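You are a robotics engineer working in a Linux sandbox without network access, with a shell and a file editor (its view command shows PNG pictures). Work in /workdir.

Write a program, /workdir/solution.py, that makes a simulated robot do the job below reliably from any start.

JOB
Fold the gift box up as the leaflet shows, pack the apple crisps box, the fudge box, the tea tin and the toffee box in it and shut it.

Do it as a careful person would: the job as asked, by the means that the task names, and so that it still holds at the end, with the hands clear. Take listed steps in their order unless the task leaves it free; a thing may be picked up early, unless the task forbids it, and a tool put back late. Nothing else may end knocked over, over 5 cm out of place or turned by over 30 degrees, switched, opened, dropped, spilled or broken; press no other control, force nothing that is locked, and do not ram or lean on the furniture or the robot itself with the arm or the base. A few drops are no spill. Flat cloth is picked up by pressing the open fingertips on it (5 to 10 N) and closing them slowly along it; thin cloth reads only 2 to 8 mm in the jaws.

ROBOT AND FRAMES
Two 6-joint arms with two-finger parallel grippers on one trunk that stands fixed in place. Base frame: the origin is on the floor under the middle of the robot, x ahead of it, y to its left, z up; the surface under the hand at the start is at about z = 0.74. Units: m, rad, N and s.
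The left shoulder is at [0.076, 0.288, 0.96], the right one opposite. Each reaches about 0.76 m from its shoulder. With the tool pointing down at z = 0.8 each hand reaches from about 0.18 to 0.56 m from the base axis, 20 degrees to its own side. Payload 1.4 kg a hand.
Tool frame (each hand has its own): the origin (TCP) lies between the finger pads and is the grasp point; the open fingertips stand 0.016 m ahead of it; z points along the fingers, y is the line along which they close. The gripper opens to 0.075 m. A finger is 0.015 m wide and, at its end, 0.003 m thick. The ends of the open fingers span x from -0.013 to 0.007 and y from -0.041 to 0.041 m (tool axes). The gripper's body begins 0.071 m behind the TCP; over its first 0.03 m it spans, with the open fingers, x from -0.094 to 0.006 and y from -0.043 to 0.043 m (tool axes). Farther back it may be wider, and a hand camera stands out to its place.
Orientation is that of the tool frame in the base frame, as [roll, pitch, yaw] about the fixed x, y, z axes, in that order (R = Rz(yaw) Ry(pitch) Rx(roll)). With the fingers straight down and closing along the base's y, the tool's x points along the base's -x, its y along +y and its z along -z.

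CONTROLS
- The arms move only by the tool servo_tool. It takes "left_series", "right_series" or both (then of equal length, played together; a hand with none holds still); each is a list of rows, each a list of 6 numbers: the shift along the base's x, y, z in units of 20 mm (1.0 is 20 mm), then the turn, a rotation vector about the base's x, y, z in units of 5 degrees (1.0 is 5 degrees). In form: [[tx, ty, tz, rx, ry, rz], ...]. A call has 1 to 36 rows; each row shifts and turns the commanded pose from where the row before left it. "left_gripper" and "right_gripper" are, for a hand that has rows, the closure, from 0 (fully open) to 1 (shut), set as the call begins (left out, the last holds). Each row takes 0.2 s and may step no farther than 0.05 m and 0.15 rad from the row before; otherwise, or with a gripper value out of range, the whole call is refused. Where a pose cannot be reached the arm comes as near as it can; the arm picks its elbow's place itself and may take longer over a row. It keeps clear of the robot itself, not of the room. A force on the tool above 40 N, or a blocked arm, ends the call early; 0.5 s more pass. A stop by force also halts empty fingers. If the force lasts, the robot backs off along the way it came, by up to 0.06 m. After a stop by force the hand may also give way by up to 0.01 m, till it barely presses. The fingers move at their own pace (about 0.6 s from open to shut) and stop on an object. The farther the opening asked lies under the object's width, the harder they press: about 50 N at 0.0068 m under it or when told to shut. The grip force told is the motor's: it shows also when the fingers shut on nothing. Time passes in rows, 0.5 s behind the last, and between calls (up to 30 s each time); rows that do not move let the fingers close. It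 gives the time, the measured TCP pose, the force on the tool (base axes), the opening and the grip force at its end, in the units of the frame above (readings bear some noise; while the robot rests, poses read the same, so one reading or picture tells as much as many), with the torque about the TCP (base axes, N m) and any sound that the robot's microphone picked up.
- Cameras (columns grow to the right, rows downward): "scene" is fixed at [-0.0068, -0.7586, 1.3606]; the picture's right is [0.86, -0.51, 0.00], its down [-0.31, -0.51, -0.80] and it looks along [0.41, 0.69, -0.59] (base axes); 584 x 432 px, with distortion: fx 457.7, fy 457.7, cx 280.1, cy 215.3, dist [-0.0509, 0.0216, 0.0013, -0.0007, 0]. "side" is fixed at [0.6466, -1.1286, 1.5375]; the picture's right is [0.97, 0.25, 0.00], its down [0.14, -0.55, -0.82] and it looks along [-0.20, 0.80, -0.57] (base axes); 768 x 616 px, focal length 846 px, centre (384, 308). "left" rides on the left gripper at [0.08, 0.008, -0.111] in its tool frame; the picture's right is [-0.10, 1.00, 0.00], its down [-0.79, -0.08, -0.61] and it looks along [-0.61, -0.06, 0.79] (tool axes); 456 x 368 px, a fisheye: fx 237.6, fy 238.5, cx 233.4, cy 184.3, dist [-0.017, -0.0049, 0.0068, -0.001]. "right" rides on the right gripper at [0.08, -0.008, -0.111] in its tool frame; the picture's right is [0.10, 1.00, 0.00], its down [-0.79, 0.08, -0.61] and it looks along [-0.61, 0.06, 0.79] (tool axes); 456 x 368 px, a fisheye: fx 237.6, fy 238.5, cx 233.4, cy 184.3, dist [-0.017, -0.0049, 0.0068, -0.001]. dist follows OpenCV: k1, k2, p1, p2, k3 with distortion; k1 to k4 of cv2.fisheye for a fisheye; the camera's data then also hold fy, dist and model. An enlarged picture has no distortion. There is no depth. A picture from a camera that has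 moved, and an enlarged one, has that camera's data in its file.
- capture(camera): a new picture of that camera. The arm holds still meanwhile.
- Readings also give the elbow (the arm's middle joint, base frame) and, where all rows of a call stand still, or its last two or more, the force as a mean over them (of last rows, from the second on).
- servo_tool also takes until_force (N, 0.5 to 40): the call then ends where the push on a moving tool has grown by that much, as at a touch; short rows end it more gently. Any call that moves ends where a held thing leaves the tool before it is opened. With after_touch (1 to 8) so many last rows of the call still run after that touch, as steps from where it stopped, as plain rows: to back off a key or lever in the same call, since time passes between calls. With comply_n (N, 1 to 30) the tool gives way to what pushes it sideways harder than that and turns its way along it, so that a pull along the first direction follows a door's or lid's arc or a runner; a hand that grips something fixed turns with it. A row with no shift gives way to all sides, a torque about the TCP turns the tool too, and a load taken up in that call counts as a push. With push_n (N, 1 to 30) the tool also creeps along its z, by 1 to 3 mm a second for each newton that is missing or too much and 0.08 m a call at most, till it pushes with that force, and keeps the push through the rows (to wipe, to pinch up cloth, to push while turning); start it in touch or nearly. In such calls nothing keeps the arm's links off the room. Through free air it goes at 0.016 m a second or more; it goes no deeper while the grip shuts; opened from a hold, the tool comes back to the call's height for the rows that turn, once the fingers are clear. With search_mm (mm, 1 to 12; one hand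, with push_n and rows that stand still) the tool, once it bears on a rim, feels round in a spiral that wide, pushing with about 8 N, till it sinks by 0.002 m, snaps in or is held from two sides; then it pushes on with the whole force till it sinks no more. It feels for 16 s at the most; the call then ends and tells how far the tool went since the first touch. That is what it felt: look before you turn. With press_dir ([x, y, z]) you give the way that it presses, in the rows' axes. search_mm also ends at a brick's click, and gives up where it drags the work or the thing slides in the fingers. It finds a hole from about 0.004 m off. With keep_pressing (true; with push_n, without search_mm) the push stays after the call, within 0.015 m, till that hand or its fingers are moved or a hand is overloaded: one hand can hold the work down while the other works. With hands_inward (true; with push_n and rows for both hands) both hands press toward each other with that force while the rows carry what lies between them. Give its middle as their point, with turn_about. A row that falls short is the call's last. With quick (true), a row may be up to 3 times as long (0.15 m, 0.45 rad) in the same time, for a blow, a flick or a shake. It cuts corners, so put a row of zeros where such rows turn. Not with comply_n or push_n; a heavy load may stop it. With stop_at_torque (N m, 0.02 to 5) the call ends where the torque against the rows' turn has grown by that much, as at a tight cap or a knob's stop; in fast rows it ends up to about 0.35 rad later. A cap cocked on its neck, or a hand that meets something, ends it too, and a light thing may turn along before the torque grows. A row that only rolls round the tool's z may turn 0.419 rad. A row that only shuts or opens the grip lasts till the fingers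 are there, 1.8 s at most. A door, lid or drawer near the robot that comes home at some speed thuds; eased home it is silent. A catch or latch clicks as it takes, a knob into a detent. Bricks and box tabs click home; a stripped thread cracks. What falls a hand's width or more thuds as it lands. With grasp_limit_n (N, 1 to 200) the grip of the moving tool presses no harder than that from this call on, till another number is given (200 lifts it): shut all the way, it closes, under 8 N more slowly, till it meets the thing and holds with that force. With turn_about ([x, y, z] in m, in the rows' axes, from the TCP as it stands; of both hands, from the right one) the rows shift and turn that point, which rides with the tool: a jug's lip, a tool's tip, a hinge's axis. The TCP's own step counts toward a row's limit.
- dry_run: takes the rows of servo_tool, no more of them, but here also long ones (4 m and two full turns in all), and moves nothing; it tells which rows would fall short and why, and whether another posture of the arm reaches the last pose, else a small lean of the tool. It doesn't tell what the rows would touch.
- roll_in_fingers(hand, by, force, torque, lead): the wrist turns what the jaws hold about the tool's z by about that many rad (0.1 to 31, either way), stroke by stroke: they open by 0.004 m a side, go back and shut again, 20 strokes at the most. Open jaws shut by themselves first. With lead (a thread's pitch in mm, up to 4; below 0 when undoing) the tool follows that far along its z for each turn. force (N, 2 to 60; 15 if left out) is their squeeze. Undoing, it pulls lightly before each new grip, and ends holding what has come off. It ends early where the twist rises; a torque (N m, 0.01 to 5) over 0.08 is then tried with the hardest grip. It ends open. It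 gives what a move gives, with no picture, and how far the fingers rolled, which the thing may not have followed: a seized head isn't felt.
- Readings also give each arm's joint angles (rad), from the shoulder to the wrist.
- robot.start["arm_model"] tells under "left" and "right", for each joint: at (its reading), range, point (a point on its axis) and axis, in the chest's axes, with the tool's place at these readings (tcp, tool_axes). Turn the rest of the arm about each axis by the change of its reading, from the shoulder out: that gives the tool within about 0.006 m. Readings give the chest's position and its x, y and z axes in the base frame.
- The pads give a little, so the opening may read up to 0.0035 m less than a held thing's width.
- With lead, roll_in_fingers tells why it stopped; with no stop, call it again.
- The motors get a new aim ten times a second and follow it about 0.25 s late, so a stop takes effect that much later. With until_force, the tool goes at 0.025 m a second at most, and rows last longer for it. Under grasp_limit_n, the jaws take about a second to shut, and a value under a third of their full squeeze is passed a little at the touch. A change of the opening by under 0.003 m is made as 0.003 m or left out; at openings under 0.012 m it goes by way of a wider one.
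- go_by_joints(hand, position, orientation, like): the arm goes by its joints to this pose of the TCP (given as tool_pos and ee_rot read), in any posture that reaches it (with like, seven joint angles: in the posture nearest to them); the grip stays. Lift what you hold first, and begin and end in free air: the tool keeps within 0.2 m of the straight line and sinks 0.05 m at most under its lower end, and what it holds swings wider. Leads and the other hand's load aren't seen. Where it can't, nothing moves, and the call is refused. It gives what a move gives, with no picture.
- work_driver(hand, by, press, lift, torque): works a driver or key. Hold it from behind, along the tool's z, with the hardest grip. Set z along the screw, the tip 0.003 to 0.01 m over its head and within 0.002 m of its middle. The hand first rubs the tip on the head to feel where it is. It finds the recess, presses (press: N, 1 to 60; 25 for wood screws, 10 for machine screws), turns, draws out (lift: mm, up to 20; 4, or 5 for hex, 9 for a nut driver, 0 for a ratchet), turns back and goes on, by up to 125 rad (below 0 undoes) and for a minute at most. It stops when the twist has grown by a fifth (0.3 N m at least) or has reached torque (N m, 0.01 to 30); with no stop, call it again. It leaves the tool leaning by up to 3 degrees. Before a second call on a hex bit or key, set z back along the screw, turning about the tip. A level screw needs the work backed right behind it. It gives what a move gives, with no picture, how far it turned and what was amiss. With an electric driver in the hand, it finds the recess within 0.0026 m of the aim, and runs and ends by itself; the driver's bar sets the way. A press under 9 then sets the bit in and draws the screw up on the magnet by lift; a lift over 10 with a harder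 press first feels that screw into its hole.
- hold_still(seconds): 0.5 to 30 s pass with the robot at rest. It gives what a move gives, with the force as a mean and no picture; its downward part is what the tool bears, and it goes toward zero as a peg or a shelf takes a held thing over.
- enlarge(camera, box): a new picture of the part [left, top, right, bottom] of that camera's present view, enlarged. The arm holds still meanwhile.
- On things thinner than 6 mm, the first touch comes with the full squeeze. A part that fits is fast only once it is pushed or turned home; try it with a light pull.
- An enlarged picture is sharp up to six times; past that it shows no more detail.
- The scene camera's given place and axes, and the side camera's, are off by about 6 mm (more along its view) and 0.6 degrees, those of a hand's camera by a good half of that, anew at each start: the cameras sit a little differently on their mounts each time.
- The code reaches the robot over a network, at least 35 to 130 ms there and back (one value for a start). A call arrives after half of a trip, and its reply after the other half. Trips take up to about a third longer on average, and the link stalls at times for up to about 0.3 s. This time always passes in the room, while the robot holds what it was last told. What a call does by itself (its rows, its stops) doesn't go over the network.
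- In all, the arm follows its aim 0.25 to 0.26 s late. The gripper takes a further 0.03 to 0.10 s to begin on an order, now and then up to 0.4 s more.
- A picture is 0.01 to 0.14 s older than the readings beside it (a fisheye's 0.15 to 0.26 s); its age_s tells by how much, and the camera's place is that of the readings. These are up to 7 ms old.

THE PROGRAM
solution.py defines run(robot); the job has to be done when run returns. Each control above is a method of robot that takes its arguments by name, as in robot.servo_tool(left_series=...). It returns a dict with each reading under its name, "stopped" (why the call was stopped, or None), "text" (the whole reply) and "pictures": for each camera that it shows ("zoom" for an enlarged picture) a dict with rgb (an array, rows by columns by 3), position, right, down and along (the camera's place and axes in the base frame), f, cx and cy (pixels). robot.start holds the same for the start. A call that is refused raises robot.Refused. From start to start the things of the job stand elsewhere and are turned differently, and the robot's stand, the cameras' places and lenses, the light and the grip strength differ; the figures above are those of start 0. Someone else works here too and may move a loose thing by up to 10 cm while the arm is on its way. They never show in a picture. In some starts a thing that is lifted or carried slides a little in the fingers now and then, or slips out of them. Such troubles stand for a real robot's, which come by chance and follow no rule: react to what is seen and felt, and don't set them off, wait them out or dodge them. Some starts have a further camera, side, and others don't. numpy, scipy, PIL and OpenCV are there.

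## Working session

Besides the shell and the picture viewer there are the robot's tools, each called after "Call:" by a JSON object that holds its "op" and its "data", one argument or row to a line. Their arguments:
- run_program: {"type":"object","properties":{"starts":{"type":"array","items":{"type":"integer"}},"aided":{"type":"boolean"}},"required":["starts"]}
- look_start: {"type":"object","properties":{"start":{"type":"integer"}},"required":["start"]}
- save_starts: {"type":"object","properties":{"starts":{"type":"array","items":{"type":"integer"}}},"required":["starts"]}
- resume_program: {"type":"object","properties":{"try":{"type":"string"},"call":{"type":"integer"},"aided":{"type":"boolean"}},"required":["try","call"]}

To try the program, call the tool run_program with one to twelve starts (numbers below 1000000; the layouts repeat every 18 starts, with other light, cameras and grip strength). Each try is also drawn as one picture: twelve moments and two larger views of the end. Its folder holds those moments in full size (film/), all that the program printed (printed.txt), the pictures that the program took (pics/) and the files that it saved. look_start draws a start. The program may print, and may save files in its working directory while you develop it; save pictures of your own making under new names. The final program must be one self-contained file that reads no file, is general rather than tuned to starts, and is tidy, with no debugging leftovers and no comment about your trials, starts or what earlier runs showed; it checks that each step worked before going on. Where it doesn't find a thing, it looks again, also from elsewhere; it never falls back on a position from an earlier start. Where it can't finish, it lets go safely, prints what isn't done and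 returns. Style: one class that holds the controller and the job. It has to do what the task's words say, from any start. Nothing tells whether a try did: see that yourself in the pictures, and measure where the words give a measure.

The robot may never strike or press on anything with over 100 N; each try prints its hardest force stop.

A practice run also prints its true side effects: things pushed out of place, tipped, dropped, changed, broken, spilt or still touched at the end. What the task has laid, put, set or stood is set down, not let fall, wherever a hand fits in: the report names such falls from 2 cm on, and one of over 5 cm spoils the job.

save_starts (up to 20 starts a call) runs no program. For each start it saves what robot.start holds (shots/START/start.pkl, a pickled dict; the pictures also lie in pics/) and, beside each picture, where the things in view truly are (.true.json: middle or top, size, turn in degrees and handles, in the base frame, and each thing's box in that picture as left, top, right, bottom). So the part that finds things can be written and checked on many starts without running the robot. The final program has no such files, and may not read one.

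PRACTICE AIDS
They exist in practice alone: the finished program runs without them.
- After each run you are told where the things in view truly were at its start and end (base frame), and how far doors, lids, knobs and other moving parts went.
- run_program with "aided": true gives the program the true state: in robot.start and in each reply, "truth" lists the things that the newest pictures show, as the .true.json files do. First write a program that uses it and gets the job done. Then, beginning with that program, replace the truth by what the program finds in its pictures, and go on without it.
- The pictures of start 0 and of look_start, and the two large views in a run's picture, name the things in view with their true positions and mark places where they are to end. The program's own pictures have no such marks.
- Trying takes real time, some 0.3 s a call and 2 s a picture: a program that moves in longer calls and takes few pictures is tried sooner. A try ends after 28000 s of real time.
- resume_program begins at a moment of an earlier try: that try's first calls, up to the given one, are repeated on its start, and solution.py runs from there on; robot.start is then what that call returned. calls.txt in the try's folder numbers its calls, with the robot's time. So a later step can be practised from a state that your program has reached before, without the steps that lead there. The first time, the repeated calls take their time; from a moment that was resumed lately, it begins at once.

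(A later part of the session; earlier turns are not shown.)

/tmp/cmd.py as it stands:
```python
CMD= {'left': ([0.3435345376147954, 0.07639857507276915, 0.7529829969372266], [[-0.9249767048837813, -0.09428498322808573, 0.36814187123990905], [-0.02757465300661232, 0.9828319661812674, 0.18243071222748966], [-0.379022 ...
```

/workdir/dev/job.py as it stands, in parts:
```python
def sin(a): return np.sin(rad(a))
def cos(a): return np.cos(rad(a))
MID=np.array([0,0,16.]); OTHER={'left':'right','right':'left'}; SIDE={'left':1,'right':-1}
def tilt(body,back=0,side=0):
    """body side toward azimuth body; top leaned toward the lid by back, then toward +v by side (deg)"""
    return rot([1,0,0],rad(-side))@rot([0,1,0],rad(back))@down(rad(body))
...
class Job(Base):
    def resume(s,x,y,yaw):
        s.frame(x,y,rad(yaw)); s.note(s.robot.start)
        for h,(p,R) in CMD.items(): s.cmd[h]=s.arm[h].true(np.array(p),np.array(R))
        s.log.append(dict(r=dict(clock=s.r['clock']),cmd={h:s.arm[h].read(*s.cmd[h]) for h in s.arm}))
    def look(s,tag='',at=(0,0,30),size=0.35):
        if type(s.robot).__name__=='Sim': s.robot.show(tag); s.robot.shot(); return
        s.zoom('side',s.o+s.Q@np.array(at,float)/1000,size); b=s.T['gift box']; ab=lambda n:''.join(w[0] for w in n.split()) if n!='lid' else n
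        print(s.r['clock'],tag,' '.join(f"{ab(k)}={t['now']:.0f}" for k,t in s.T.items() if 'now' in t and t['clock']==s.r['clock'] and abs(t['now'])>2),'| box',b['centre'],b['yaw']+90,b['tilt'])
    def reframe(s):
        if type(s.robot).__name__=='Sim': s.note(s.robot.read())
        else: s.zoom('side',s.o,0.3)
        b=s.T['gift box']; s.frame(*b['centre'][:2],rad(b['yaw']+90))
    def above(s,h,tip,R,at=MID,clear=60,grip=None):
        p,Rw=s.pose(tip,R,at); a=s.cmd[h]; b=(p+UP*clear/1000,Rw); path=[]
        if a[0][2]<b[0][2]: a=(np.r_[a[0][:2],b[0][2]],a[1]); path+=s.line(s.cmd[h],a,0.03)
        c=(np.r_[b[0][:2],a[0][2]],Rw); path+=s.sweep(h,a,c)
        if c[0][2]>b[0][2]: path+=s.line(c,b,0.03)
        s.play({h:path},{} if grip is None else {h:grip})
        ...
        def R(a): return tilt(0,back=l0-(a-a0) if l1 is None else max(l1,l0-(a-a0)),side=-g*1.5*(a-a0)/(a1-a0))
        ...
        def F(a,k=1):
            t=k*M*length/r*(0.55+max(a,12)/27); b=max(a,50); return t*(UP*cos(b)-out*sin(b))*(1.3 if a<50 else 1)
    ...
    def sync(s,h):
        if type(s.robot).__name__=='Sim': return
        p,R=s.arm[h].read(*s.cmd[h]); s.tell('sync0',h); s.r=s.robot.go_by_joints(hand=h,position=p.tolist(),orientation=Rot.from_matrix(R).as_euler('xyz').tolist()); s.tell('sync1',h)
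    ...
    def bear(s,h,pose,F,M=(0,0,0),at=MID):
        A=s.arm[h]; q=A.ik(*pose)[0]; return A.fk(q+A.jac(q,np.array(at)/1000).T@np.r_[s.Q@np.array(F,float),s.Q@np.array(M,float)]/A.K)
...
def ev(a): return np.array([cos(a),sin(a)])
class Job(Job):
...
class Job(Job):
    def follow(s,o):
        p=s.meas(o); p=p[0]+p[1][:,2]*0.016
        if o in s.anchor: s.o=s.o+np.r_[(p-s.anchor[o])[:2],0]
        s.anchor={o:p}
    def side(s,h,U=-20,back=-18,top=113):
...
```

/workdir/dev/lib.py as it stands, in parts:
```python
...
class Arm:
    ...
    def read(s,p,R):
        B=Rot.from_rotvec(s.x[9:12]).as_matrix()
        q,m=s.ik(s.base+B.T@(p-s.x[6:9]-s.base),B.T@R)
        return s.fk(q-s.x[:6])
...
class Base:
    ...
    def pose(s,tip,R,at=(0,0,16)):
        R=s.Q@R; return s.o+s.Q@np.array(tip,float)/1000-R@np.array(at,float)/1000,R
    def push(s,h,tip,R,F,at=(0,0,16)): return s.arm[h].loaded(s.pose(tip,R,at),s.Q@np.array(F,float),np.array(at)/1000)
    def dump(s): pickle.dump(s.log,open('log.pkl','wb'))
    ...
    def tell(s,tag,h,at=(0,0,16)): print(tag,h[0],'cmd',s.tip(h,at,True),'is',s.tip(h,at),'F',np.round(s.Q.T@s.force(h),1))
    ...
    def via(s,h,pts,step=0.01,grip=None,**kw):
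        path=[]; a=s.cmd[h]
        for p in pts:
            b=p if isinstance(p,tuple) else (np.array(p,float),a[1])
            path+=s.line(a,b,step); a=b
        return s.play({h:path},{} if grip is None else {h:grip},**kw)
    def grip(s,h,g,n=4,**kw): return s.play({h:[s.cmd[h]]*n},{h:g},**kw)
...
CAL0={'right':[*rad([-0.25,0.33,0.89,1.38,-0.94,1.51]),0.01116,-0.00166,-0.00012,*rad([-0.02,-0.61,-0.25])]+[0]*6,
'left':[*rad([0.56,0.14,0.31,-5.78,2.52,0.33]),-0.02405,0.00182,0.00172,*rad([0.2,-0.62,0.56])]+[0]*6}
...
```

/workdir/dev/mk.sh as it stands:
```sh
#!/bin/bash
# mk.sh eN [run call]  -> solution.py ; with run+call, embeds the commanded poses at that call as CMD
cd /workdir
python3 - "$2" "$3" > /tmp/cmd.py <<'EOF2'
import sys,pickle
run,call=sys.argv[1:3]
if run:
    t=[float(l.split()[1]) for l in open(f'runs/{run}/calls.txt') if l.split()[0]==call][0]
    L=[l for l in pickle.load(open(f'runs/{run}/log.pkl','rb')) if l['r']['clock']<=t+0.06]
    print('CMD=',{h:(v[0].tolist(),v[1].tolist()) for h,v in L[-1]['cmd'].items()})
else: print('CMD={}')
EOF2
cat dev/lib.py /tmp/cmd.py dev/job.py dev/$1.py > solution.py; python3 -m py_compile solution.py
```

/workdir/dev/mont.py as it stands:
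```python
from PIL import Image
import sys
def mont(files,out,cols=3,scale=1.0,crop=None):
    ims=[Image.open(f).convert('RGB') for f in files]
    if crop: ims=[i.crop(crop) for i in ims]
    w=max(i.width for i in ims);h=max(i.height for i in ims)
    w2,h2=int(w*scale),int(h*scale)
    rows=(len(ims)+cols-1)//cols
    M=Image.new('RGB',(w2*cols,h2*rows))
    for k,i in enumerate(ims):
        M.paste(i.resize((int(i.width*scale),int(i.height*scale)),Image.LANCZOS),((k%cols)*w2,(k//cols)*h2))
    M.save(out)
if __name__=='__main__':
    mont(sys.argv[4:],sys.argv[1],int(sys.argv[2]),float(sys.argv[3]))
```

```bash
cd /workdir
cat > dev/e62.py <<'E'
def fold_back_ear(s,h,e=34,z=46):
    g=SIDE[h]; R=tilt(0,back=-45); 
    P=lambda a,d:np.array([58-e*sin(a)-d*cos(a)*-1*-1*0+d*cos(a),g*(100+e*cos(a)+d*sin(a)),z])
    W=lambda a,d,f:s.push(h,P(a,d),R,f*np.array([-cos(a),-g*sin(a),0]))
    s.above(h,P(84,14),R,grip=1,clear=30)
    s.via(h,[W(84,14,0)]*2+[W(a,6,2.5) for a in range(90,171,10)]+[W(178,6,7)]*3,step=0.015); s.tell('ear',h); s.look('ear')
    s.via(h,[W(140,8,0),s.pose(P(140,8)+[-10,0,40],R)],step=0.015); s.look('ear')
def run(robot,cal=CAL0):
    s=Job(robot,cal); s.resume(.382,-.049,7); fold_back_ear(s,'right'); s.dump(); s.reframe(); s.side('right'); s.dump()
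E
grep -n "52[0-9]\.[0-9] s" runs/075_start0/calls.txt | head -14; head -8 runs/075_start0/printed.txt | cut -c1-200
```

```text
359:359 520.2 s servo_tool
360:360 520.2 s enlarge
361:361 522.2 s servo_tool
362:362 522.3 s enlarge
363:363 522.4 s enlarge
364:364 526.0 s servo_tool
365:365 527.8 s servo_tool
366:366 529.2 s servo_tool
367:367 529.3 s enlarge
sync0 r cmd [ -15.1 -103.3   79.6] is [ 23.9 -95.4 101.8] F [ 0.3 -0.2 -1.2]
sync1 r cmd [ -15.1 -103.3   79.6] is [ -13.9 -103.5   79.5] F [ 1.9  0.9 -0.9]
517.3 swept liw=97 low=90 lfe=90 lwt=83 rbe=82 rfe=104 fw=91 | box [0.383, -0.05, 0.742] 7.0 0
518.7 130 liw=97 low=90 lfe=90 lwt=83 rbe=82 rfe=127 fw=91 | box [0.382, -0.05, 0.742] 7.0 0
520.2 shut liw=97 low=90 lfe=90 lwt=83 rbe=82 rfe=172 fw=90 | box [0.382, -0.049, 0.742] 7.0 0
0.0048
522.2 free liw=97 low=90 lfe=90 lwt=83 rbe=82 rfe=91 fw=90 | box [0.382, -0.049, 0.741] 7.0 0
529.2 under liw=97 low=90 lfe=90 lwt=83 rfe=91 fw=90 | box [0.381, -0.048, 0.751] 7.0 5
```

```bash
cd /workdir; bash dev/mk.sh e62 075_start0 363
```

```text
(no output)
```

Call:
{"op": "resume_program", "data": {
  "try": "075_start0",
  "call": 363,
  "aided": true
}}

```text
start 0: the program ran to its end; ended at 579 s after 47 calls; force stops 0; side effects: gift box right back ear is still touched; gift box left side is still touched; gift box left inner is still touched; picture: runs/076_start0/film.png
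truly, at the start (base frame, m): gift box middle [0.342, -0.112, 0.741], turned -74.0 degrees; apple crisps box middle [0.467, 0.264, 0.755], turned 56.0 degrees; gift box inside top [0.346, -0.111, 0.743], turned -74.0 degrees; fudge box middle [0.469, 0.147, 0.753], turned 85.0 degrees; tea tin middle [0.338, -0.477, 0.756], turned -158.0 degrees; toffee box middle [0.572, -0.274, 0.752], turned 176.0 degrees; gift box left wall top middle [0.296, 0.052, 0.741], turned to 0.0 degrees (shut 90.0, open 0.0); gift box left inner wall middle [0.287, 0.085, 0.741], turned to 0.0 degrees (shut 90.0, open 0.0); gift box left outer wall middle [0.306, 0.018, 0.741], turned to 0.0 degrees (shut 90.0, open 0.0); gift box left back ear middle [0.396, 0.036, 0.741], turned to 0.0 degrees (shut 90.0, open 0.0); gift box left front ear middle [0.219, -0.014, 0.741], turned to -0.0 degrees (shut 90.0, open 0.0); gift box right front ear middle [0.287, -0.259, 0.741], turned to -0.0 degrees (shut 90.0, open 0.0); gift box right outer wall middle [0.378, -0.242, 0.741], turned to 0.0 degrees (shut 90.0, open 0.0); gift box left lid wing middle [0.489, 0.049, 0.741], turned to 0.0 degrees (shut 90.0, open 0.0); gift box right wall top middle [0.387, -0.275, 0.741], turned to 0.0 degrees (shut 90.0, open 0.0); gift box back wall middle [0.431, -0.087, 0.741], turned to -0.0 degrees (shut 90.0, open 0.0)
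truly, at the end (base frame, m): gift box middle [0.385, -0.04, 0.741], turned -81.0 degrees; apple crisps box middle [0.467, 0.264, 0.755], turned 56.0 degrees; gift box inside top [0.389, -0.039, 0.743], turned -81.0 degrees; fudge box middle [0.469, 0.147, 0.753], turned 85.0 degrees; tea tin middle [0.338, -0.477, 0.756], turned -158.0 degrees; toffee box middle [0.572, -0.274, 0.752], turned 176.0 degrees; gift box left inner wall middle [0.37, 0.055, 0.774], turned to 97.2 degrees (shut 90.0, open 0.0); gift box left outer wall middle [0.369, 0.062, 0.773], turned to 90.3 degrees (shut 90.0, open 0.0); gift box left front ear middle [0.337, 0.054, 0.771], turned to 89.8 degrees (shut 90.0, open 0.0); gift box right back ear middle [0.438, -0.117, 0.773], turned to 125.3 degrees (shut 90.0, open 0.0); gift box left wall top middle [0.37, 0.058, 0.805], turned to 83.3 degrees (shut 90.0, open 0.0); gift box right inner wall middle [0.404, -0.167, 0.752], turned to 15.7 degrees (shut 90.0, open 0.0); gift box left back ear middle [0.405, 0.064, 0.773], turned to 89.9 degrees (shut 90.0, open 0.0); gift box right outer wall middle [0.405, -0.173, 0.746], turned to 8.4 degrees (shut 90.0, open 0.0); gift box right front ear middle [0.361, -0.13, 0.771], turned to 122.1 degrees (shut 90.0, open 0.0); gift box right wall top middle [0.41, -0.2, 0.752], turned to 156.1 degrees (shut 90.0, open 0.0)
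truly, parts that move: gift box left wall top turns from 90 (shut) to 0 (open) degrees: 0 at the start, 0 to 83.6 on the way, 83.3 at the end; gift box left inner wall turns from 90 (shut) to 0 (open) degrees: 0 at the start, 0 to 97.5 on the way, 97.2 at the end; gift box left outer wall turns from 90 (shut) to 0 (open) degrees: 0 at the start, 0 to 90.3 on the way, 90.3 at the end; gift box left back ear turns from 90 (shut) to 0 (open) degrees: 0 at the start, 0 to 89.9 on the way, 89.9 at the end; gift box left front ear turns from 90 (shut) to 0 (open) degrees: -0 at the start, -0 to 89.9 on the way, 89.8 at the end; gift box right front ear turns from 90 (shut) to 0 (open) degrees: -0 at the start, -0 to 172 on the way, 122.1 at the end; gift box right outer wall turns from 90 (shut) to 0 (open) degrees: 0 at the start, 0 to 38.5 on the way, 8.4 at the end; gift box left lid wing turns from 90 (shut) to 0 (open) degrees: 0 at the start, -1.4 to 0 on the way, -1.4 at the end
 -0.046  0.74 ]
546.3 pinch liw=97 low=90 lfe=90 lwt=84 rfe=91 rbe=90 row=31 lbe=90 rwt=4 | box [0.385, -0.046, 0.744] 8.0 1
   op 0.0024 49.9 [ 0.3861 -0.044   0.74  ]
550.3 kink liw=98 low=90 lfe=90 lwt=83 rfe=91 rbe=90 row=3 lbe=90 riw=13 rwt=98 | box [0.384, -0.046, 0.741] 8.0 0
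   op 0.0024 49.8 [ 0.3861 -0.044   0.74  ]
553.7 free liw=98 low=90 lfe=90 lwt=83 fw=90 row=13 lbe=90 rwt=50 | box [0.384, -0.046, 0.742] 8.0 0
   op 0.0528 0.0 [ 0.3858 -0.0449  0.74  ]
559.4 up liw=97 low=90 lfe=90 lwt=83 rfe=91 rbe=90 row=38 lbe=90 riw=4 rwt=114 | box [0.385, -0.044, 0.741] 8.0 0
   op 0.04 1.2 [ 0.3858 -0.0449  0.74  ]
560.7 f110 liw=97 low=90 lfe=90 lwt=83 rfe=91 rbe=89 row=34 lbe=90 rwt=119 | box [0.385, -0.041, 0.741] 9.0 0
   op 0.04 0.6 [ 0.3854 -0.0436  0.74  ]
562.0 f130 liw=97 low=90 lfe=90 lwt=83 rfe=136 rbe=122 row=38 lbe=90 riw=6 rwt=114 | box [0.386, -0.04, 0.741] 9.0 0
   op 0.0396 0.1 [ 0.3854 -0.0436  0.74  ]
563.2 f150 liw=97 low=90 lfe=90 lwt=83 rfe=119 rbe=113 row=7 lbe=90 riw=9 rwt=156 | box [0.385, -0.04, 0.741] 9.0 0
   op 0.0328 0.8 [ 0.3854 -0.0436  0.74  ]
564.5 f162 liw=97 low=90 lfe=90 lwt=83 rfe=124 rbe=113 row=8 lbe=90 riw=8 rwt=155 | box [0.385, -0.04, 0.741] 9.0 0
   op 0.0248 0.1 [ 0.3854 -0.0436  0.74  ]
568.2 shut liw=97 low=90 lfe=90 lwt=83 rfe=120 rbe=118 row=8 lbe=90 riw=9 rwt=157 | box [0.386, -0.04, 0.741] 9.0 0
   op 0.0072 0.0 [ 0.3844 -0.0395  0.74  ]
palm r cmd [ -46.6 -103.6   59.2] is [-32.7 -98.2  72.4] F [-1.1 -0.7  5.1]
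569.9 5 liw=97 low=90 lfe=90 lwt=83 rfe=119 rbe=117 row=8 lbe=90 riw=11 rwt=157 | box [0.386, -0.04, 0.741] 9.0 0
   op 0.0072 0.0 [ 0.3844 -0.0395  0.74  ]
palm r cmd [ -58.2 -107.5   49. ] is [-34.6 -99.3  67. ] F [0.  0.4 6.7]
571.4 9 liw=97 low=90 lfe=90 lwt=83 rfe=118 rbe=117 row=6 lbe=90 riw=17 rwt=156 | box [0.386, -0.04, 0.741] 9.0 0
   op 0.0072 0.2 [ 0.3844 -0.0395  0.74  ]
palm r cmd [ -70.9 -111.9   38.7] is [-35.  -98.   64.6] F [1.3 0.2 8.2]
572.8 13 liw=97 low=90 lfe=90 lwt=83 rfe=119 rbe=117 row=7 lbe=90 riw=18 rwt=156 | box [0.386, -0.04, 0.741] 9.0 0
   op 0.0076 0.0 [ 0.3844 -0.0395  0.74  ]
palm r cmd [ -81.  -115.5   30.6] is [-35.8 -96.5  62.5] F [2.7 0.3 9.8]
574.3 16 liw=97 low=90 lfe=90 lwt=83 rfe=120 rbe=118 row=7 lbe=90 riw=18 rwt=156 | box [0.386, -0.04, 0.741] 9.0 0
   op 0.0076 0.4 [ 0.3844 -0.0395  0.74  ]
578.6 open liw=97 low=90 lfe=90 lwt=83 rfe=122 rbe=125 row=8 lbe=90 riw=16 rwt=156 | box [0.385, -0.04, 0.741] 9.0 0
   op 0.0304 0.0 [ 0.3844 -0.0395  0.74  ]
```

```bash
cd /workdir
grep -n " 5[45][0-9]\.[0-9] s" runs/076_start0/calls.txt | head -12; head -8 runs/076_start0/printed.txt | cut -c1-160
cat >> dev/job.py <<'E'
class Job(Job):
    def W(s,h,p,lean,y=0,F=(0,0),M=0,U=-20,back=-18):
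        g=SIDE[h]; at=np.array([6,y*np.sign(tilt(0)[1,1])*g,16.]); return s.bear(h,s.pose([U,p[0]*g,p[1]],tilt(0,back,lean*g),at),[0,F[0]*g,F[1]],[M*g,0,0],at)
    def L(s,t,h): s.look(t,(0,120*SIDE[h],30),0.3); print('   op',s.r[h+'_opening'],s.r[h+'_grip_force'],np.round(s.o,4))
    def raise_in_grip(s,h,top=113):
        hinge=np.array([103,1.5]); K=lambda a,f,d,F=(0,0),M=0:s.W(h,hinge+63.3*ev(a)+d*ev(f),90-f,0,F,M)
        s.via(h,[K(3,top-12,2,(0,-2))]+[K(a,np.interp(a,[10,90],[92,118]),2,2.5*ev(a+90)*min(1,a/25)) for a in(10,20,30,40,50,60,70,80,90,92,92)],step=0.015); s.L('raised',h)
        s.via(h,[K(a,f,2) for a,f in((80,116),(65,110),(50,100))],step=0.015); s.follow(OTHER[h]); s.via(h,[K(50,100,2),K(50,100,80)],grip=0.5,step=0.02); s.L('free',h)
    def funnel(s,h,a0=35):
        g=SIDE[h]; o=OTHER[h]; hinge=np.array([103,1.5]); O=lambda a,r,l,gap,F=0,out=0:s.W(h,hinge+r*ev(a)+2*ev(a-90)+out,l,gap/2,F*ev(a+90),U=-12,back=-20)
        s.via(h,[O(a0,55,50,58,0,np.array([55,50])),O(a0,55,50,58,0,np.array([50,0]))],step=0.025,grip=1-58/75); s.via(h,[O(a0,55,50,58,1),O(45,55,50,58,2)],step=0.012); s.L('45',h)
        for a,r,l,gap in((60,55,42,50),(75,54,35,45),(90,50,32,42)):
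            s.via(h,[O(a,r,l,gap,3)]*2,step=0.012,grip=1-gap/75); s.L(a,h)
        s.follow(o); V=lambda p,l,gap,F=(0,0):s.W(h,p,l,-gap/2,F,U=-12,back=-20); B=lambda f,r:np.array([96.2,64.8])+r*ev(90+f)+2.5*ev(f)
        for f,r,l,F in((110,28,30,(0,-4)),(130,35,22,(0,-3.5)),(150,43,10,(0,-3)),(162,46,2,(0,-1))):
            p=B(f,r); gap=(104.5-p[0])/cos(l); s.via(h,[V(p,l,gap,F)]*2,grip=1-gap/75,step=0.015) or s.via(h,[V(p,l,gap,F)]*2); s.L('f%d'%f,h)
    def latch(s,h):
        g=SIDE[h]; s.follow(OTHER[h]); palm=np.array([6,0,-67.]); R=tilt(0,back=-47); P=np.array([28,99.7*g,24.]); Q=P+R@(palm-MID)
        s.via(h,[s.pose(P-[0,7*g,0],R)]*2)
        s.via(h,[s.pose(P-[0,3*g,0],R)]+[s.pose(P,R)]*5,grip=1-8.4/75) or s.via(h,[s.pose(P,R)]*3,grip=1-8.4/75); s.L('shut',h)
        for f,z in((5,69),(9,68),(13,67),(16,66)):
            s.via(h,[s.push(h,[Q[0],Q[1],z],tilt(0,back=-47-max(0,f-10)*0.6),[1,0,-f],palm)]*3); t=s.r['text']; s.tell('palm',h,palm); s.L(f,h)
            if 'click' in t: break
        s.via(h,[s.pose(P,R)]*3); s.grip(h,0.6); s.L('open',h)
E
cat > dev/e63.py <<'E'
def run(robot,cal=CAL0):
    s=Job(robot,cal); s.resume(.384,-.046,8); s.anchor={}; s.follow('left'); s.raise_in_grip('right'); s.dump(); s.funnel('right'); s.dump(); s.latch('right'); s.dump()
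E
```

```text
375:375 541.4 s servo_tool
376:376 542.8 s servo_tool
377:377 542.9 s enlarge
378:378 544.9 s servo_tool
379:379 546.3 s servo_tool
380:380 546.4 s enlarge
381:381 550.3 s servo_tool
382:382 550.3 s enlarge
383:383 552.1 s servo_tool
384:384 553.7 s servo_tool
385:385 553.8 s enlarge
386:386 555.8 s servo_tool
ear r cmd [ 92.9 -58.2  85. ] is [ 74.2 -61.4  65.3] F [-5.7 -1.5  0.5]
530.4 ear liw=97 low=90 lfe=90 lwt=83 rfe=91 rbe=90 lbe=90 bw=84 | box [0.388, -0.046, 0.741] 10.0 0
532.8 ear liw=97 low=90 lfe=90 lwt=83 rfe=91 fw=90 rbe=90 lbe=90 | box [0.387, -0.046, 0.741] 9.0 0
539.3 under liw=97 low=90 lfe=90 lwt=83 rfe=91 fw=90 lbe=90 | box [0.385, -0.045, 0.751] 8.0 5
   op 0.0556 0.0 [ 0.387 -0.046  0.74 ]
542.8 36 liw=97 low=90 lfe=90 lwt=84 rfe=91 fw=90 row=26 lbe=90 riw=7 rwt=8 | box [0.385, -0.046, 0.744] 8.0 1
   op 0.056 0.8 [ 0.387 -0.046  0.74 ]
546.3 pinch liw=97 low=90 lfe=90 lwt=84 rfe=91 rbe=90 row=31 lbe=90 rwt=4 | box [0.385, -0.046, 0.744] 8.0 1
```

```bash
cd /workdir; bash dev/mk.sh e63 076_start0 382
```

```text
(no output)
```

Call:
{"op": "resume_program", "data": {
  "try": "076_start0",
  "call": 382,
  "aided": true
}}

```text
start 0: the program ran to its end; ended at 587 s after 37 calls; force stops 0; side effects: gift box right inner is still touched; gift box left side is still touched; gift box left inner is still touched; gift box right front ear is still touched; picture: runs/077_start0/film.png
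truly, at the start (base frame, m): gift box middle [0.342, -0.112, 0.741], turned -74.0 degrees; apple crisps box middle [0.467, 0.264, 0.755], turned 56.0 degrees; gift box inside top [0.346, -0.111, 0.743], turned -74.0 degrees; fudge box middle [0.469, 0.147, 0.753], turned 85.0 degrees; tea tin middle [0.338, -0.477, 0.756], turned -158.0 degrees; toffee box middle [0.572, -0.274, 0.752], turned 176.0 degrees; gift box left wall top middle [0.296, 0.052, 0.741], turned to 0.0 degrees (shut 90.0, open 0.0); gift box left inner wall middle [0.287, 0.085, 0.741], turned to 0.0 degrees (shut 90.0, open 0.0); gift box left outer wall middle [0.306, 0.018, 0.741], turned to 0.0 degrees (shut 90.0, open 0.0); gift box left back ear middle [0.396, 0.036, 0.741], turned to 0.0 degrees (shut 90.0, open 0.0); gift box left front ear middle [0.219, -0.014, 0.741], turned to -0.0 degrees (shut 90.0, open 0.0); gift box right front ear middle [0.287, -0.259, 0.741], turned to -0.0 degrees (shut 90.0, open 0.0); gift box right outer wall middle [0.378, -0.242, 0.741], turned to 0.0 degrees (shut 90.0, open 0.0); gift box left lid wing middle [0.489, 0.049, 0.741], turned to 0.0 degrees (shut 90.0, open 0.0); gift box right wall top middle [0.387, -0.275, 0.741], turned to 0.0 degrees (shut 90.0, open 0.0); gift box back wall middle [0.431, -0.087, 0.741], turned to -0.0 degrees (shut 90.0, open 0.0)
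truly, at the end (base frame, m): gift box middle [0.398, -0.013, 0.744], turned -79.0 degrees; apple crisps box middle [0.467, 0.264, 0.755], turned 56.0 degrees; gift box inside top [0.402, -0.012, 0.745], turned -79.0 degrees; fudge box middle [0.469, 0.147, 0.753], turned 85.0 degrees; tea tin middle [0.338, -0.477, 0.756], turned -158.0 degrees; toffee box middle [0.572, -0.274, 0.752], turned 176.0 degrees; gift box left inner wall middle [0.379, 0.081, 0.778], turned to 97.1 degrees (shut 90.0, open 0.0); gift box left outer wall middle [0.378, 0.087, 0.777], turned to 90.4 degrees (shut 90.0, open 0.0); gift box right inner wall middle [0.428, -0.163, 0.783], turned to 2.4 degrees (shut 90.0, open 0.0); gift box left front ear middle [0.345, 0.078, 0.776], turned to 89.9 degrees (shut 90.0, open 0.0); gift box right wall top middle [0.43, -0.175, 0.751], turned to 102.2 degrees (shut 90.0, open 0.0); gift box right outer wall middle [0.424, -0.145, 0.744], turned to 6.6 degrees (shut 90.0, open 0.0); gift box left wall top middle [0.379, 0.083, 0.809], turned to 83.4 degrees (shut 90.0, open 0.0); gift box left back ear middle [0.414, 0.091, 0.778], turned to 90.0 degrees (shut 90.0, open 0.0); gift box right front ear middle [0.383, -0.112, 0.772], turned to 102.7 degrees (shut 90.0, open 0.0); gift box right back ear middle [0.453, -0.105, 0.774], turned to 90.0 degrees (shut 90.0, open 0.0)
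truly, parts that move: gift box left wall top turns from 90 (shut) to 0 (open) degrees: 0 at the start, 0 to 83.7 on the way, 83.4 at the end; gift box left inner wall turns from 90 (shut) to 0 (open) degrees: 0 at the start, 0 to 97.7 on the way, 97.1 at the end; gift box left outer wall turns from 90 (shut) to 0 (open) degrees: 0 at the start, 0 to 90.4 on the way, 90.4 at the end; gift box left back ear turns from 90 (shut) to 0 (open) degrees: 0 at the start, 0 to 90 on the way, 90 at the end; gift box left front ear turns from 90 (shut) to 0 (open) degrees: -0 at the start, -0 to 89.9 on the way, 89.9 at the end; gift box right front ear turns from 90 (shut) to 0 (open) degrees: -0 at the start, -0 to 102.8 on the way, 102.7 at the end; gift box right outer wall turns from 90 (shut) to 0 (open) degrees: 0 at the start, 0 to 90.4 on the way, 6.6 at the end; gift box left lid wing turns from 90 (shut) to 0 (open) degrees: 0 at the start, -1.4 to 0 on the way, -1.4 at the end
2.6 [ 0.3836 -0.0463  0.74  ]
TEXT 565.5 ['stopped in row 3 (right hand): the held thing left the tool; the commanded pose is now the measured one']
STOP 565.5 stopped in row 3 (right hand): the held thing left the tool; the commanded pose is now the measured one
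565.5 90 liw=97 low=90 rwt=5 lfe=90 riw=-2 lwt=83 row=88 lbe=90 rfe=91 rbe=90 | box [0.389, -0.036, 0.742] 10.0 0
   op 0.042 0.4 [ 0.3836 -0.0463  0.74  ]
567.2 f110 liw=97 low=90 rwt=4 lfe=90 riw=-3 lwt=83 row=90 lbe=90 rfe=91 rbe=91 | box [0.388, -0.036, 0.742] 10.0 0
   op 0.0396 0.0 [ 0.3858 -0.0379  0.74  ]
568.4 f130 liw=97 low=90 rwt=10 lfe=90 riw=-2 lwt=83 row=90 lbe=90 rfe=91 rbe=91 | box [0.389, -0.034, 0.742] 10.0 0
   op 0.0396 0.2 [ 0.3858 -0.0379  0.74  ]
569.7 f150 liw=97 low=90 rwt=16 lfe=90 lwt=83 row=90 lbe=90 rfe=91 rbe=91 | box [0.391, -0.032, 0.742] 11.0 0
   op 0.0328 0.1 [ 0.3858 -0.0379  0.74  ]
571.5 f162 liw=97 low=90 rwt=19 lfe=90 lwt=83 row=90 lbe=90 rfe=91 rbe=90 | box [0.394, -0.03, 0.742] 11.0 0
   op 0.026 0.1 [ 0.3858 -0.0379  0.74  ]
575.1 shut liw=97 low=90 rwt=95 lfe=90 riw=-3 lwt=84 row=15 lbe=90 rfe=91 rbe=90 | box [0.399, -0.019, 0.742] 13.0 0
   op 0.0096 18.9 [ 0.3884 -0.0328  0.74  ]
TEXT 577.0 ['stopped in row 5 (right hand): the held thing left the tool; the commanded pose is now the measured one']
STOP 577.0 stopped in row 5 (right hand): the held thing left the tool; the commanded pose is now the measured one
palm r cmd [ -38.8 -134.8   67.4] is [ -38.8 -134.8   67.4] F [-0.6 -8.8  7.2]
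577.0 5 liw=98 low=90 rwt=95 lfe=90 riw=7 lwt=83 row=2 lbe=90 rfe=91 rbe=90 | box [0.398, -0.017, 0.744] 11.0 1
   op 0.008 0.2 [ 0.3884 -0.0328  0.74  ]
palm r cmd [ -58.1 -108.4   48.6] is [ -39.  -129.3   64.1] F [-1.2 -7.  11.8]
579.3 9 liw=98 low=90 rwt=103 lfe=90 lwt=83 lbe=90 rfe=91 rbe=90 | box [0.398, -0.017, 0.743] 12.0 1
   op 0.0096 7.2 [ 0.3884 -0.0328  0.74  ]
palm r cmd [ -70.6 -113.2   38.2] is [ -40.6 -129.    62.3] F [-0.1 -6.9 15.1]
580.8 13 liw=98 low=90 rwt=104 lfe=90 lwt=83 lbe=90 rfe=91 rbe=90 | box [0.398, -0.017, 0.744] 12.0 1
   op 0.0096 9.4 [ 0.3884 -0.0328  0.74  ]
palm r cmd [ -80.6 -117.1   30. ] is [ -42.  -128.5   60.3] F [-1.7 -7.3 17.1]
582.3 16 liw=98 low=90 rwt=105 lfe=90 lwt=83 lbe=90 rfe=91 rbe=90 | box [0.398, -0.017, 0.744] 12.0 1
   op 0.01 9.6 [ 0.3884 -0.0328  0.74  ]
586.7 open liw=97 low=90 rwt=102 lfe=90 riw=2 lwt=83 row=7 lbe=90 rfe=103 rbe=90 | box [0.398, -0.013, 0.744] 11.0 1
   op 0.0284 3.1 [ 0.3884 -0.0328  0.74  ]
```

```bash
cd /workdir; head -14 runs/077_start0/printed.txt | cut -c1-170; ls runs/077_start0/pics/*zoom.png | head -8 | xargs python dev/mont.py pics/m.png 4 0.5
```

```text
TEXT 553.4 ['right hand out of reach, approached as far as the arm can: row 12 (row 12: the arm would meet the other arm; short by 0.009 m and 0.035 rad)']
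553.4 raised liw=97 low=90 rwt=30 lfe=90 lwt=83 row=84 lbe=90 rfe=91 rbe=90 | box [0.382, -0.047, 0.742] 7.0 1
   op 0.0024 50.2 [ 0.384 -0.046  0.74 ]
TEXT 554.3 ['right hand out of reach, approached as far as the arm can: row 1 (row 1: the arm would meet the other arm; short by 0.006 m and 0.017 rad)']
556.3 free liw=97 low=90 rwt=47 lfe=90 lwt=83 lbe=90 rfe=88 fw=90 | box [0.383, -0.047, 0.742] 7.0 0
   op 0.0372 0.1 [ 0.3836 -0.0463  0.74  ]
561.4 45 liw=97 low=90 rwt=47 lfe=90 lwt=83 row=46 lbe=90 rfe=88 rbe=90 | box [0.384, -0.04, 0.741] 9.0 0
   op 0.0584 0.0 [ 0.3836 -0.0463  0.74  ]
562.7 60 liw=97 low=90 rwt=19 lfe=90 riw=-4 lwt=83 row=74 lbe=90 rfe=89 rbe=90 | box [0.384, -0.04, 0.741] 9.0 0
   op 0.0504 0.2 [ 0.3836 -0.0463  0.74  ]
564.0 75 liw=97 low=90 rwt=4 lfe=90 riw=-6 lwt=83 row=90 lbe=90 rfe=90 rbe=90 | box [0.385, -0.04, 0.741] 9.0 0
   op 0.0436 2.6 [ 0.3836 -0.0463  0.74  ]
TEXT 565.5 ['stopped in row 3 (right hand): the held thing left the tool; the commanded pose is now the measured one']
STOP 565.5 stopped in row 3 (right hand): the held thing left the tool; the commanded pose is now the measured one
```

View /workdir/pics/m.png

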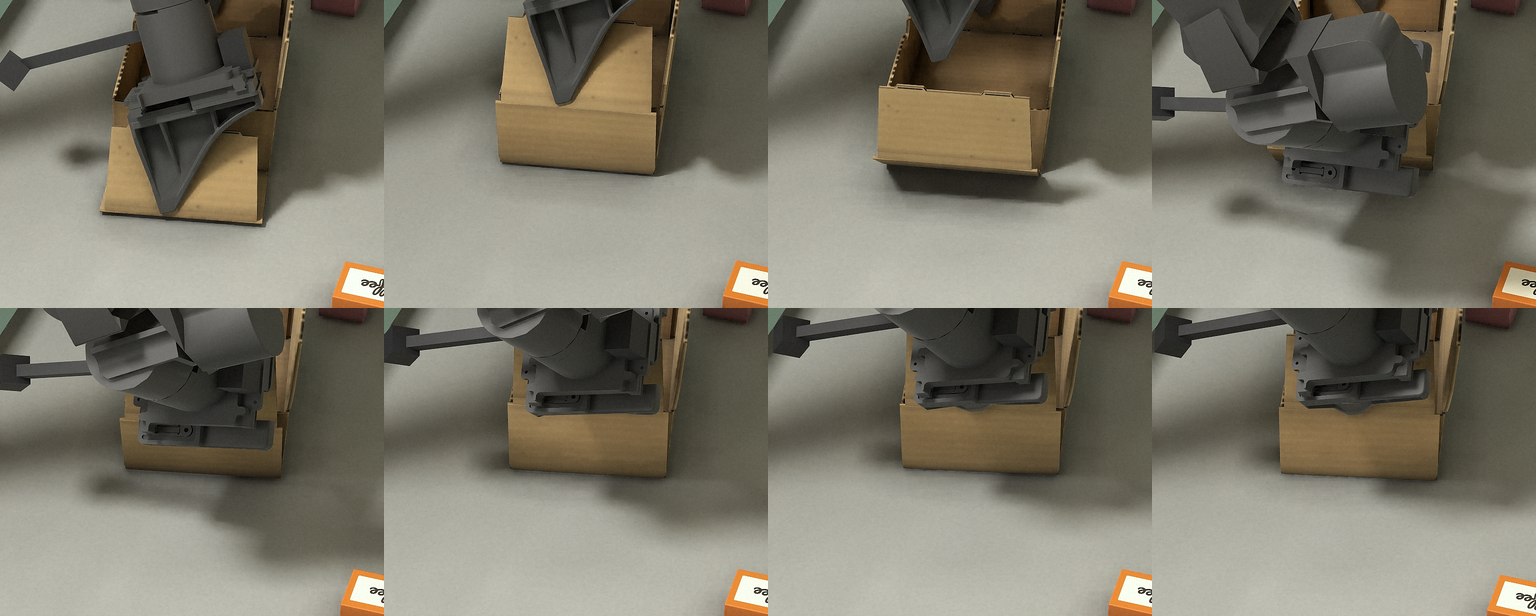

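```bash
cd /workdir; grep -n " 556\.[0-9] s" runs/077_start0/calls.txt; python - <<'E'
s=open('dev/job.py').read()
s=s.replace("s.via(h,[O(a0,55,50,58,0,np.array([55,50])),O(a0,55,50,58,0,np.array([50,0]))],step=0.025,grip=1-58/75);","s.via(h,[O(a0,55,50,58,0,np.array([75,60]))]*2,step=0.025,grip=1-58/75); s.sync(h); s.via(h,[O(a0,55,50,58,0,np.array([70,0]))]*2,step=0.025); s.L('ready',h);")
s=s.replace("np.interp(a,[10,90],[92,118])","np.interp(a,[10,90],[92,106])").replace("((80,116),(65,110),(50,100))","((80,106),(65,104),(50,100))")
open('dev/job.py','w').write(s)
E
cat > dev/e64.py <<'E'
def run(robot,cal=CAL0):
    s=Job(robot,cal); s.resume(.383,-.047,7); s.anchor={}; s.follow('left'); s.funnel('right'); s.dump(); s.latch('right'); s.dump()
E
```

```text
387:387 556.3 s servo_tool
388:388 556.4 s enlarge
```

```bash
cd /workdir; bash dev/mk.sh e64 077_start0 388
```

```text
(no output)
```

Call:
{"op": "resume_program", "data": {
  "try": "077_start0",
  "call": 388,
  "aided": true
}}

```text
start 0: the program ran to its end; ended at 583 s after 29 calls; force stops 0; side effects: gift box left side is still touched; gift box left inner is still touched; picture: runs/078_start0/film.png
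truly, at the start (base frame, m): gift box middle [0.342, -0.112, 0.741], turned -74.0 degrees; apple crisps box middle [0.467, 0.264, 0.755], turned 56.0 degrees; gift box inside top [0.346, -0.111, 0.743], turned -74.0 degrees; fudge box middle [0.469, 0.147, 0.753], turned 85.0 degrees; tea tin middle [0.338, -0.477, 0.756], turned -158.0 degrees; toffee box middle [0.572, -0.274, 0.752], turned 176.0 degrees; gift box left wall top middle [0.296, 0.052, 0.741], turned to 0.0 degrees (shut 90.0, open 0.0); gift box left inner wall middle [0.287, 0.085, 0.741], turned to 0.0 degrees (shut 90.0, open 0.0); gift box left outer wall middle [0.306, 0.018, 0.741], turned to 0.0 degrees (shut 90.0, open 0.0); gift box left back ear middle [0.396, 0.036, 0.741], turned to 0.0 degrees (shut 90.0, open 0.0); gift box left front ear middle [0.219, -0.014, 0.741], turned to -0.0 degrees (shut 90.0, open 0.0); gift box right front ear middle [0.287, -0.259, 0.741], turned to -0.0 degrees (shut 90.0, open 0.0); gift box right outer wall middle [0.378, -0.242, 0.741], turned to 0.0 degrees (shut 90.0, open 0.0); gift box left lid wing middle [0.489, 0.049, 0.741], turned to 0.0 degrees (shut 90.0, open 0.0); gift box right wall top middle [0.387, -0.275, 0.741], turned to 0.0 degrees (shut 90.0, open 0.0); gift box back wall middle [0.431, -0.087, 0.741], turned to -0.0 degrees (shut 90.0, open 0.0)
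truly, at the end (base frame, m): gift box middle [0.392, -0.042, 0.742], turned -79.0 degrees; apple crisps box middle [0.467, 0.264, 0.755], turned 56.0 degrees; gift box inside top [0.396, -0.041, 0.743], turned -79.0 degrees; fudge box middle [0.469, 0.147, 0.753], turned 85.0 degrees; tea tin middle [0.338, -0.477, 0.756], turned -158.0 degrees; toffee box middle [0.572, -0.274, 0.752], turned 176.0 degrees; gift box right inner wall middle [0.41, -0.136, 0.775], turned to 98.3 degrees (shut 90.0, open 0.0); gift box right outer wall middle [0.411, -0.143, 0.773], turned to 89.6 degrees (shut 90.0, open 0.0); gift box left inner wall middle [0.373, 0.053, 0.774], turned to 97.2 degrees (shut 90.0, open 0.0); gift box left outer wall middle [0.372, 0.06, 0.773], turned to 89.9 degrees (shut 90.0, open 0.0); gift box left front ear middle [0.34, 0.05, 0.772], turned to 89.6 degrees (shut 90.0, open 0.0); gift box right front ear middle [0.378, -0.146, 0.772], turned to 89.6 degrees (shut 90.0, open 0.0); gift box left wall top middle [0.373, 0.056, 0.805], turned to 83.3 degrees (shut 90.0, open 0.0); gift box right wall top middle [0.411, -0.14, 0.805], turned to 81.0 degrees (shut 90.0, open 0.0); gift box right back ear middle [0.445, -0.133, 0.772], turned to 89.5 degrees (shut 90.0, open 0.0); gift box left back ear middle [0.407, 0.063, 0.772], turned to 89.6 degrees (shut 90.0, open 0.0)
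truly, parts that move: gift box left wall top turns from 90 (shut) to 0 (open) degrees: 0 at the start, 0 to 83.3 on the way, 83.3 at the end; gift box left inner wall turns from 90 (shut) to 0 (open) degrees: 0 at the start, 0 to 97.5 on the way, 97.2 at the end; gift box left outer wall turns from 90 (shut) to 0 (open) degrees: 0 at the start, 0 to 90 on the way, 89.9 at the end; gift box left back ear turns from 90 (shut) to 0 (open) degrees: 0 at the start, 0 to 89.6 on the way, 89.6 at the end; gift box left front ear turns from 90 (shut) to 0 (open) degrees: -0 at the start, -0 to 89.6 on the way, 89.6 at the end; gift box right front ear turns from 90 (shut) to 0 (open) degrees: -0 at the start, -0 to 91.2 on the way, 89.6 at the end; gift box right outer wall turns from 90 (shut) to 0 (open) degrees: 0 at the start, 0 to 90.4 on the way, 89.6 at the end; gift box left lid wing turns from 90 (shut) to 0 (open) degrees: 0 at the start, -1.4 to 0 on the way, -1.4 at the end
sync0 r cmd [  -6.4 -207.1  114.9] is [  -3.3 -193.1  112.9] F [-0.3  1.2 -0.2]
sync1 r cmd [  -6.4 -207.1  114.9] is [  -6.9 -205.4  114.2] F [-1.4  1.8 -0.1]
561.2 ready liw=97 low=90 lfe=90 lwt=83 lbe=90 rwt=47 rfe=88 fw=90 row=41 | box [0.383, -0.047, 0.742] 7.0 0
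   op 0.0584 0.0 [ 0.383 -0.047  0.74 ]
563.8 45 liw=97 low=90 lfe=90 lwt=83 lbe=90 rwt=58 rfe=88 row=69 rbe=90 | box [0.383, -0.047, 0.742] 7.0 0
   op 0.0584 0.0 [ 0.383 -0.047  0.74 ]
565.1 60 liw=97 low=90 lfe=90 lwt=83 lbe=90 riw=3 rwt=62 rfe=89 row=74 rbe=90 | box [0.383, -0.047, 0.742] 7.0 0
   op 0.0504 0.0 [ 0.383 -0.047  0.74 ]
566.3 75 liw=97 low=90 lfe=90 lwt=83 lbe=90 riw=3 rwt=62 rfe=89 row=84 rbe=90 | box [0.383, -0.047, 0.742] 7.0 0
   op 0.0452 0.2 [ 0.383 -0.047  0.74 ]
567.6 90 liw=97 low=90 lfe=90 lwt=83 lbe=90 riw=3 rwt=66 rfe=90 row=90 rbe=90 | box [0.383, -0.046, 0.741] 7.0 0
   op 0.0424 0.9 [ 0.383 -0.047  0.74 ]
569.1 f110 liw=97 low=90 lfe=90 lwt=83 lbe=90 riw=10 rwt=98 rfe=90 row=88 rbe=90 | box [0.383, -0.046, 0.741] 7.0 0
   op 0.0424 1.1 [ 0.3829 -0.0467  0.74  ]
570.4 f130 liw=97 low=90 lfe=90 lwt=83 lbe=90 riw=22 rwt=98 rfe=90 row=88 rbe=90 | box [0.383, -0.046, 0.741] 7.0 0
   op 0.0396 0.5 [ 0.3829 -0.0467  0.74  ]
572.4 f150 liw=97 low=90 lfe=90 lwt=83 lbe=90 riw=49 rwt=98 rfe=90 fw=90 row=89 rbe=90 | box [0.383, -0.046, 0.741] 7.0 0
   op 0.0332 0.7 [ 0.3829 -0.0467  0.74  ]
574.2 f162 liw=97 low=90 lfe=90 lwt=83 lbe=90 riw=62 rwt=97 rfe=90 fw=90 row=89 rbe=90 | box [0.383, -0.046, 0.741] 7.0 0
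   op 0.0212 30.0 [ 0.3829 -0.0467  0.74  ]
577.8 shut liw=97 low=90 lfe=90 lwt=83 lbe=90 riw=109 rwt=69 rfe=90 row=90 rbe=90 | box [0.392, -0.042, 0.741] 11.0 0
   op 0.0104 14.8 [ 0.3829 -0.0466  0.74  ]
TEXT 579.5 ['heard: click, click']
palm r cmd [ -46.3 -103.8   59.6] is [-43.9 -99.8  71.1] F [-7.8 -0.9 14.6]
579.5 5 liw=97 low=90 lfe=90 lwt=83 lbe=90 riw=99 rwt=81 rfe=90 row=90 rbe=90 | box [0.392, -0.041, 0.741] 11.0 0
   op 0.0096 12.5 [ 0.3829 -0.0466  0.74  ]
582.8 open liw=97 low=90 lfe=90 lwt=83 lbe=90 riw=98 rwt=81 rfe=90 fw=90 row=90 rbe=90 | box [0.392, -0.042, 0.742] 11.0 0
   op 0.0296 0.2 [ 0.3829 -0.0466  0.74  ]
```

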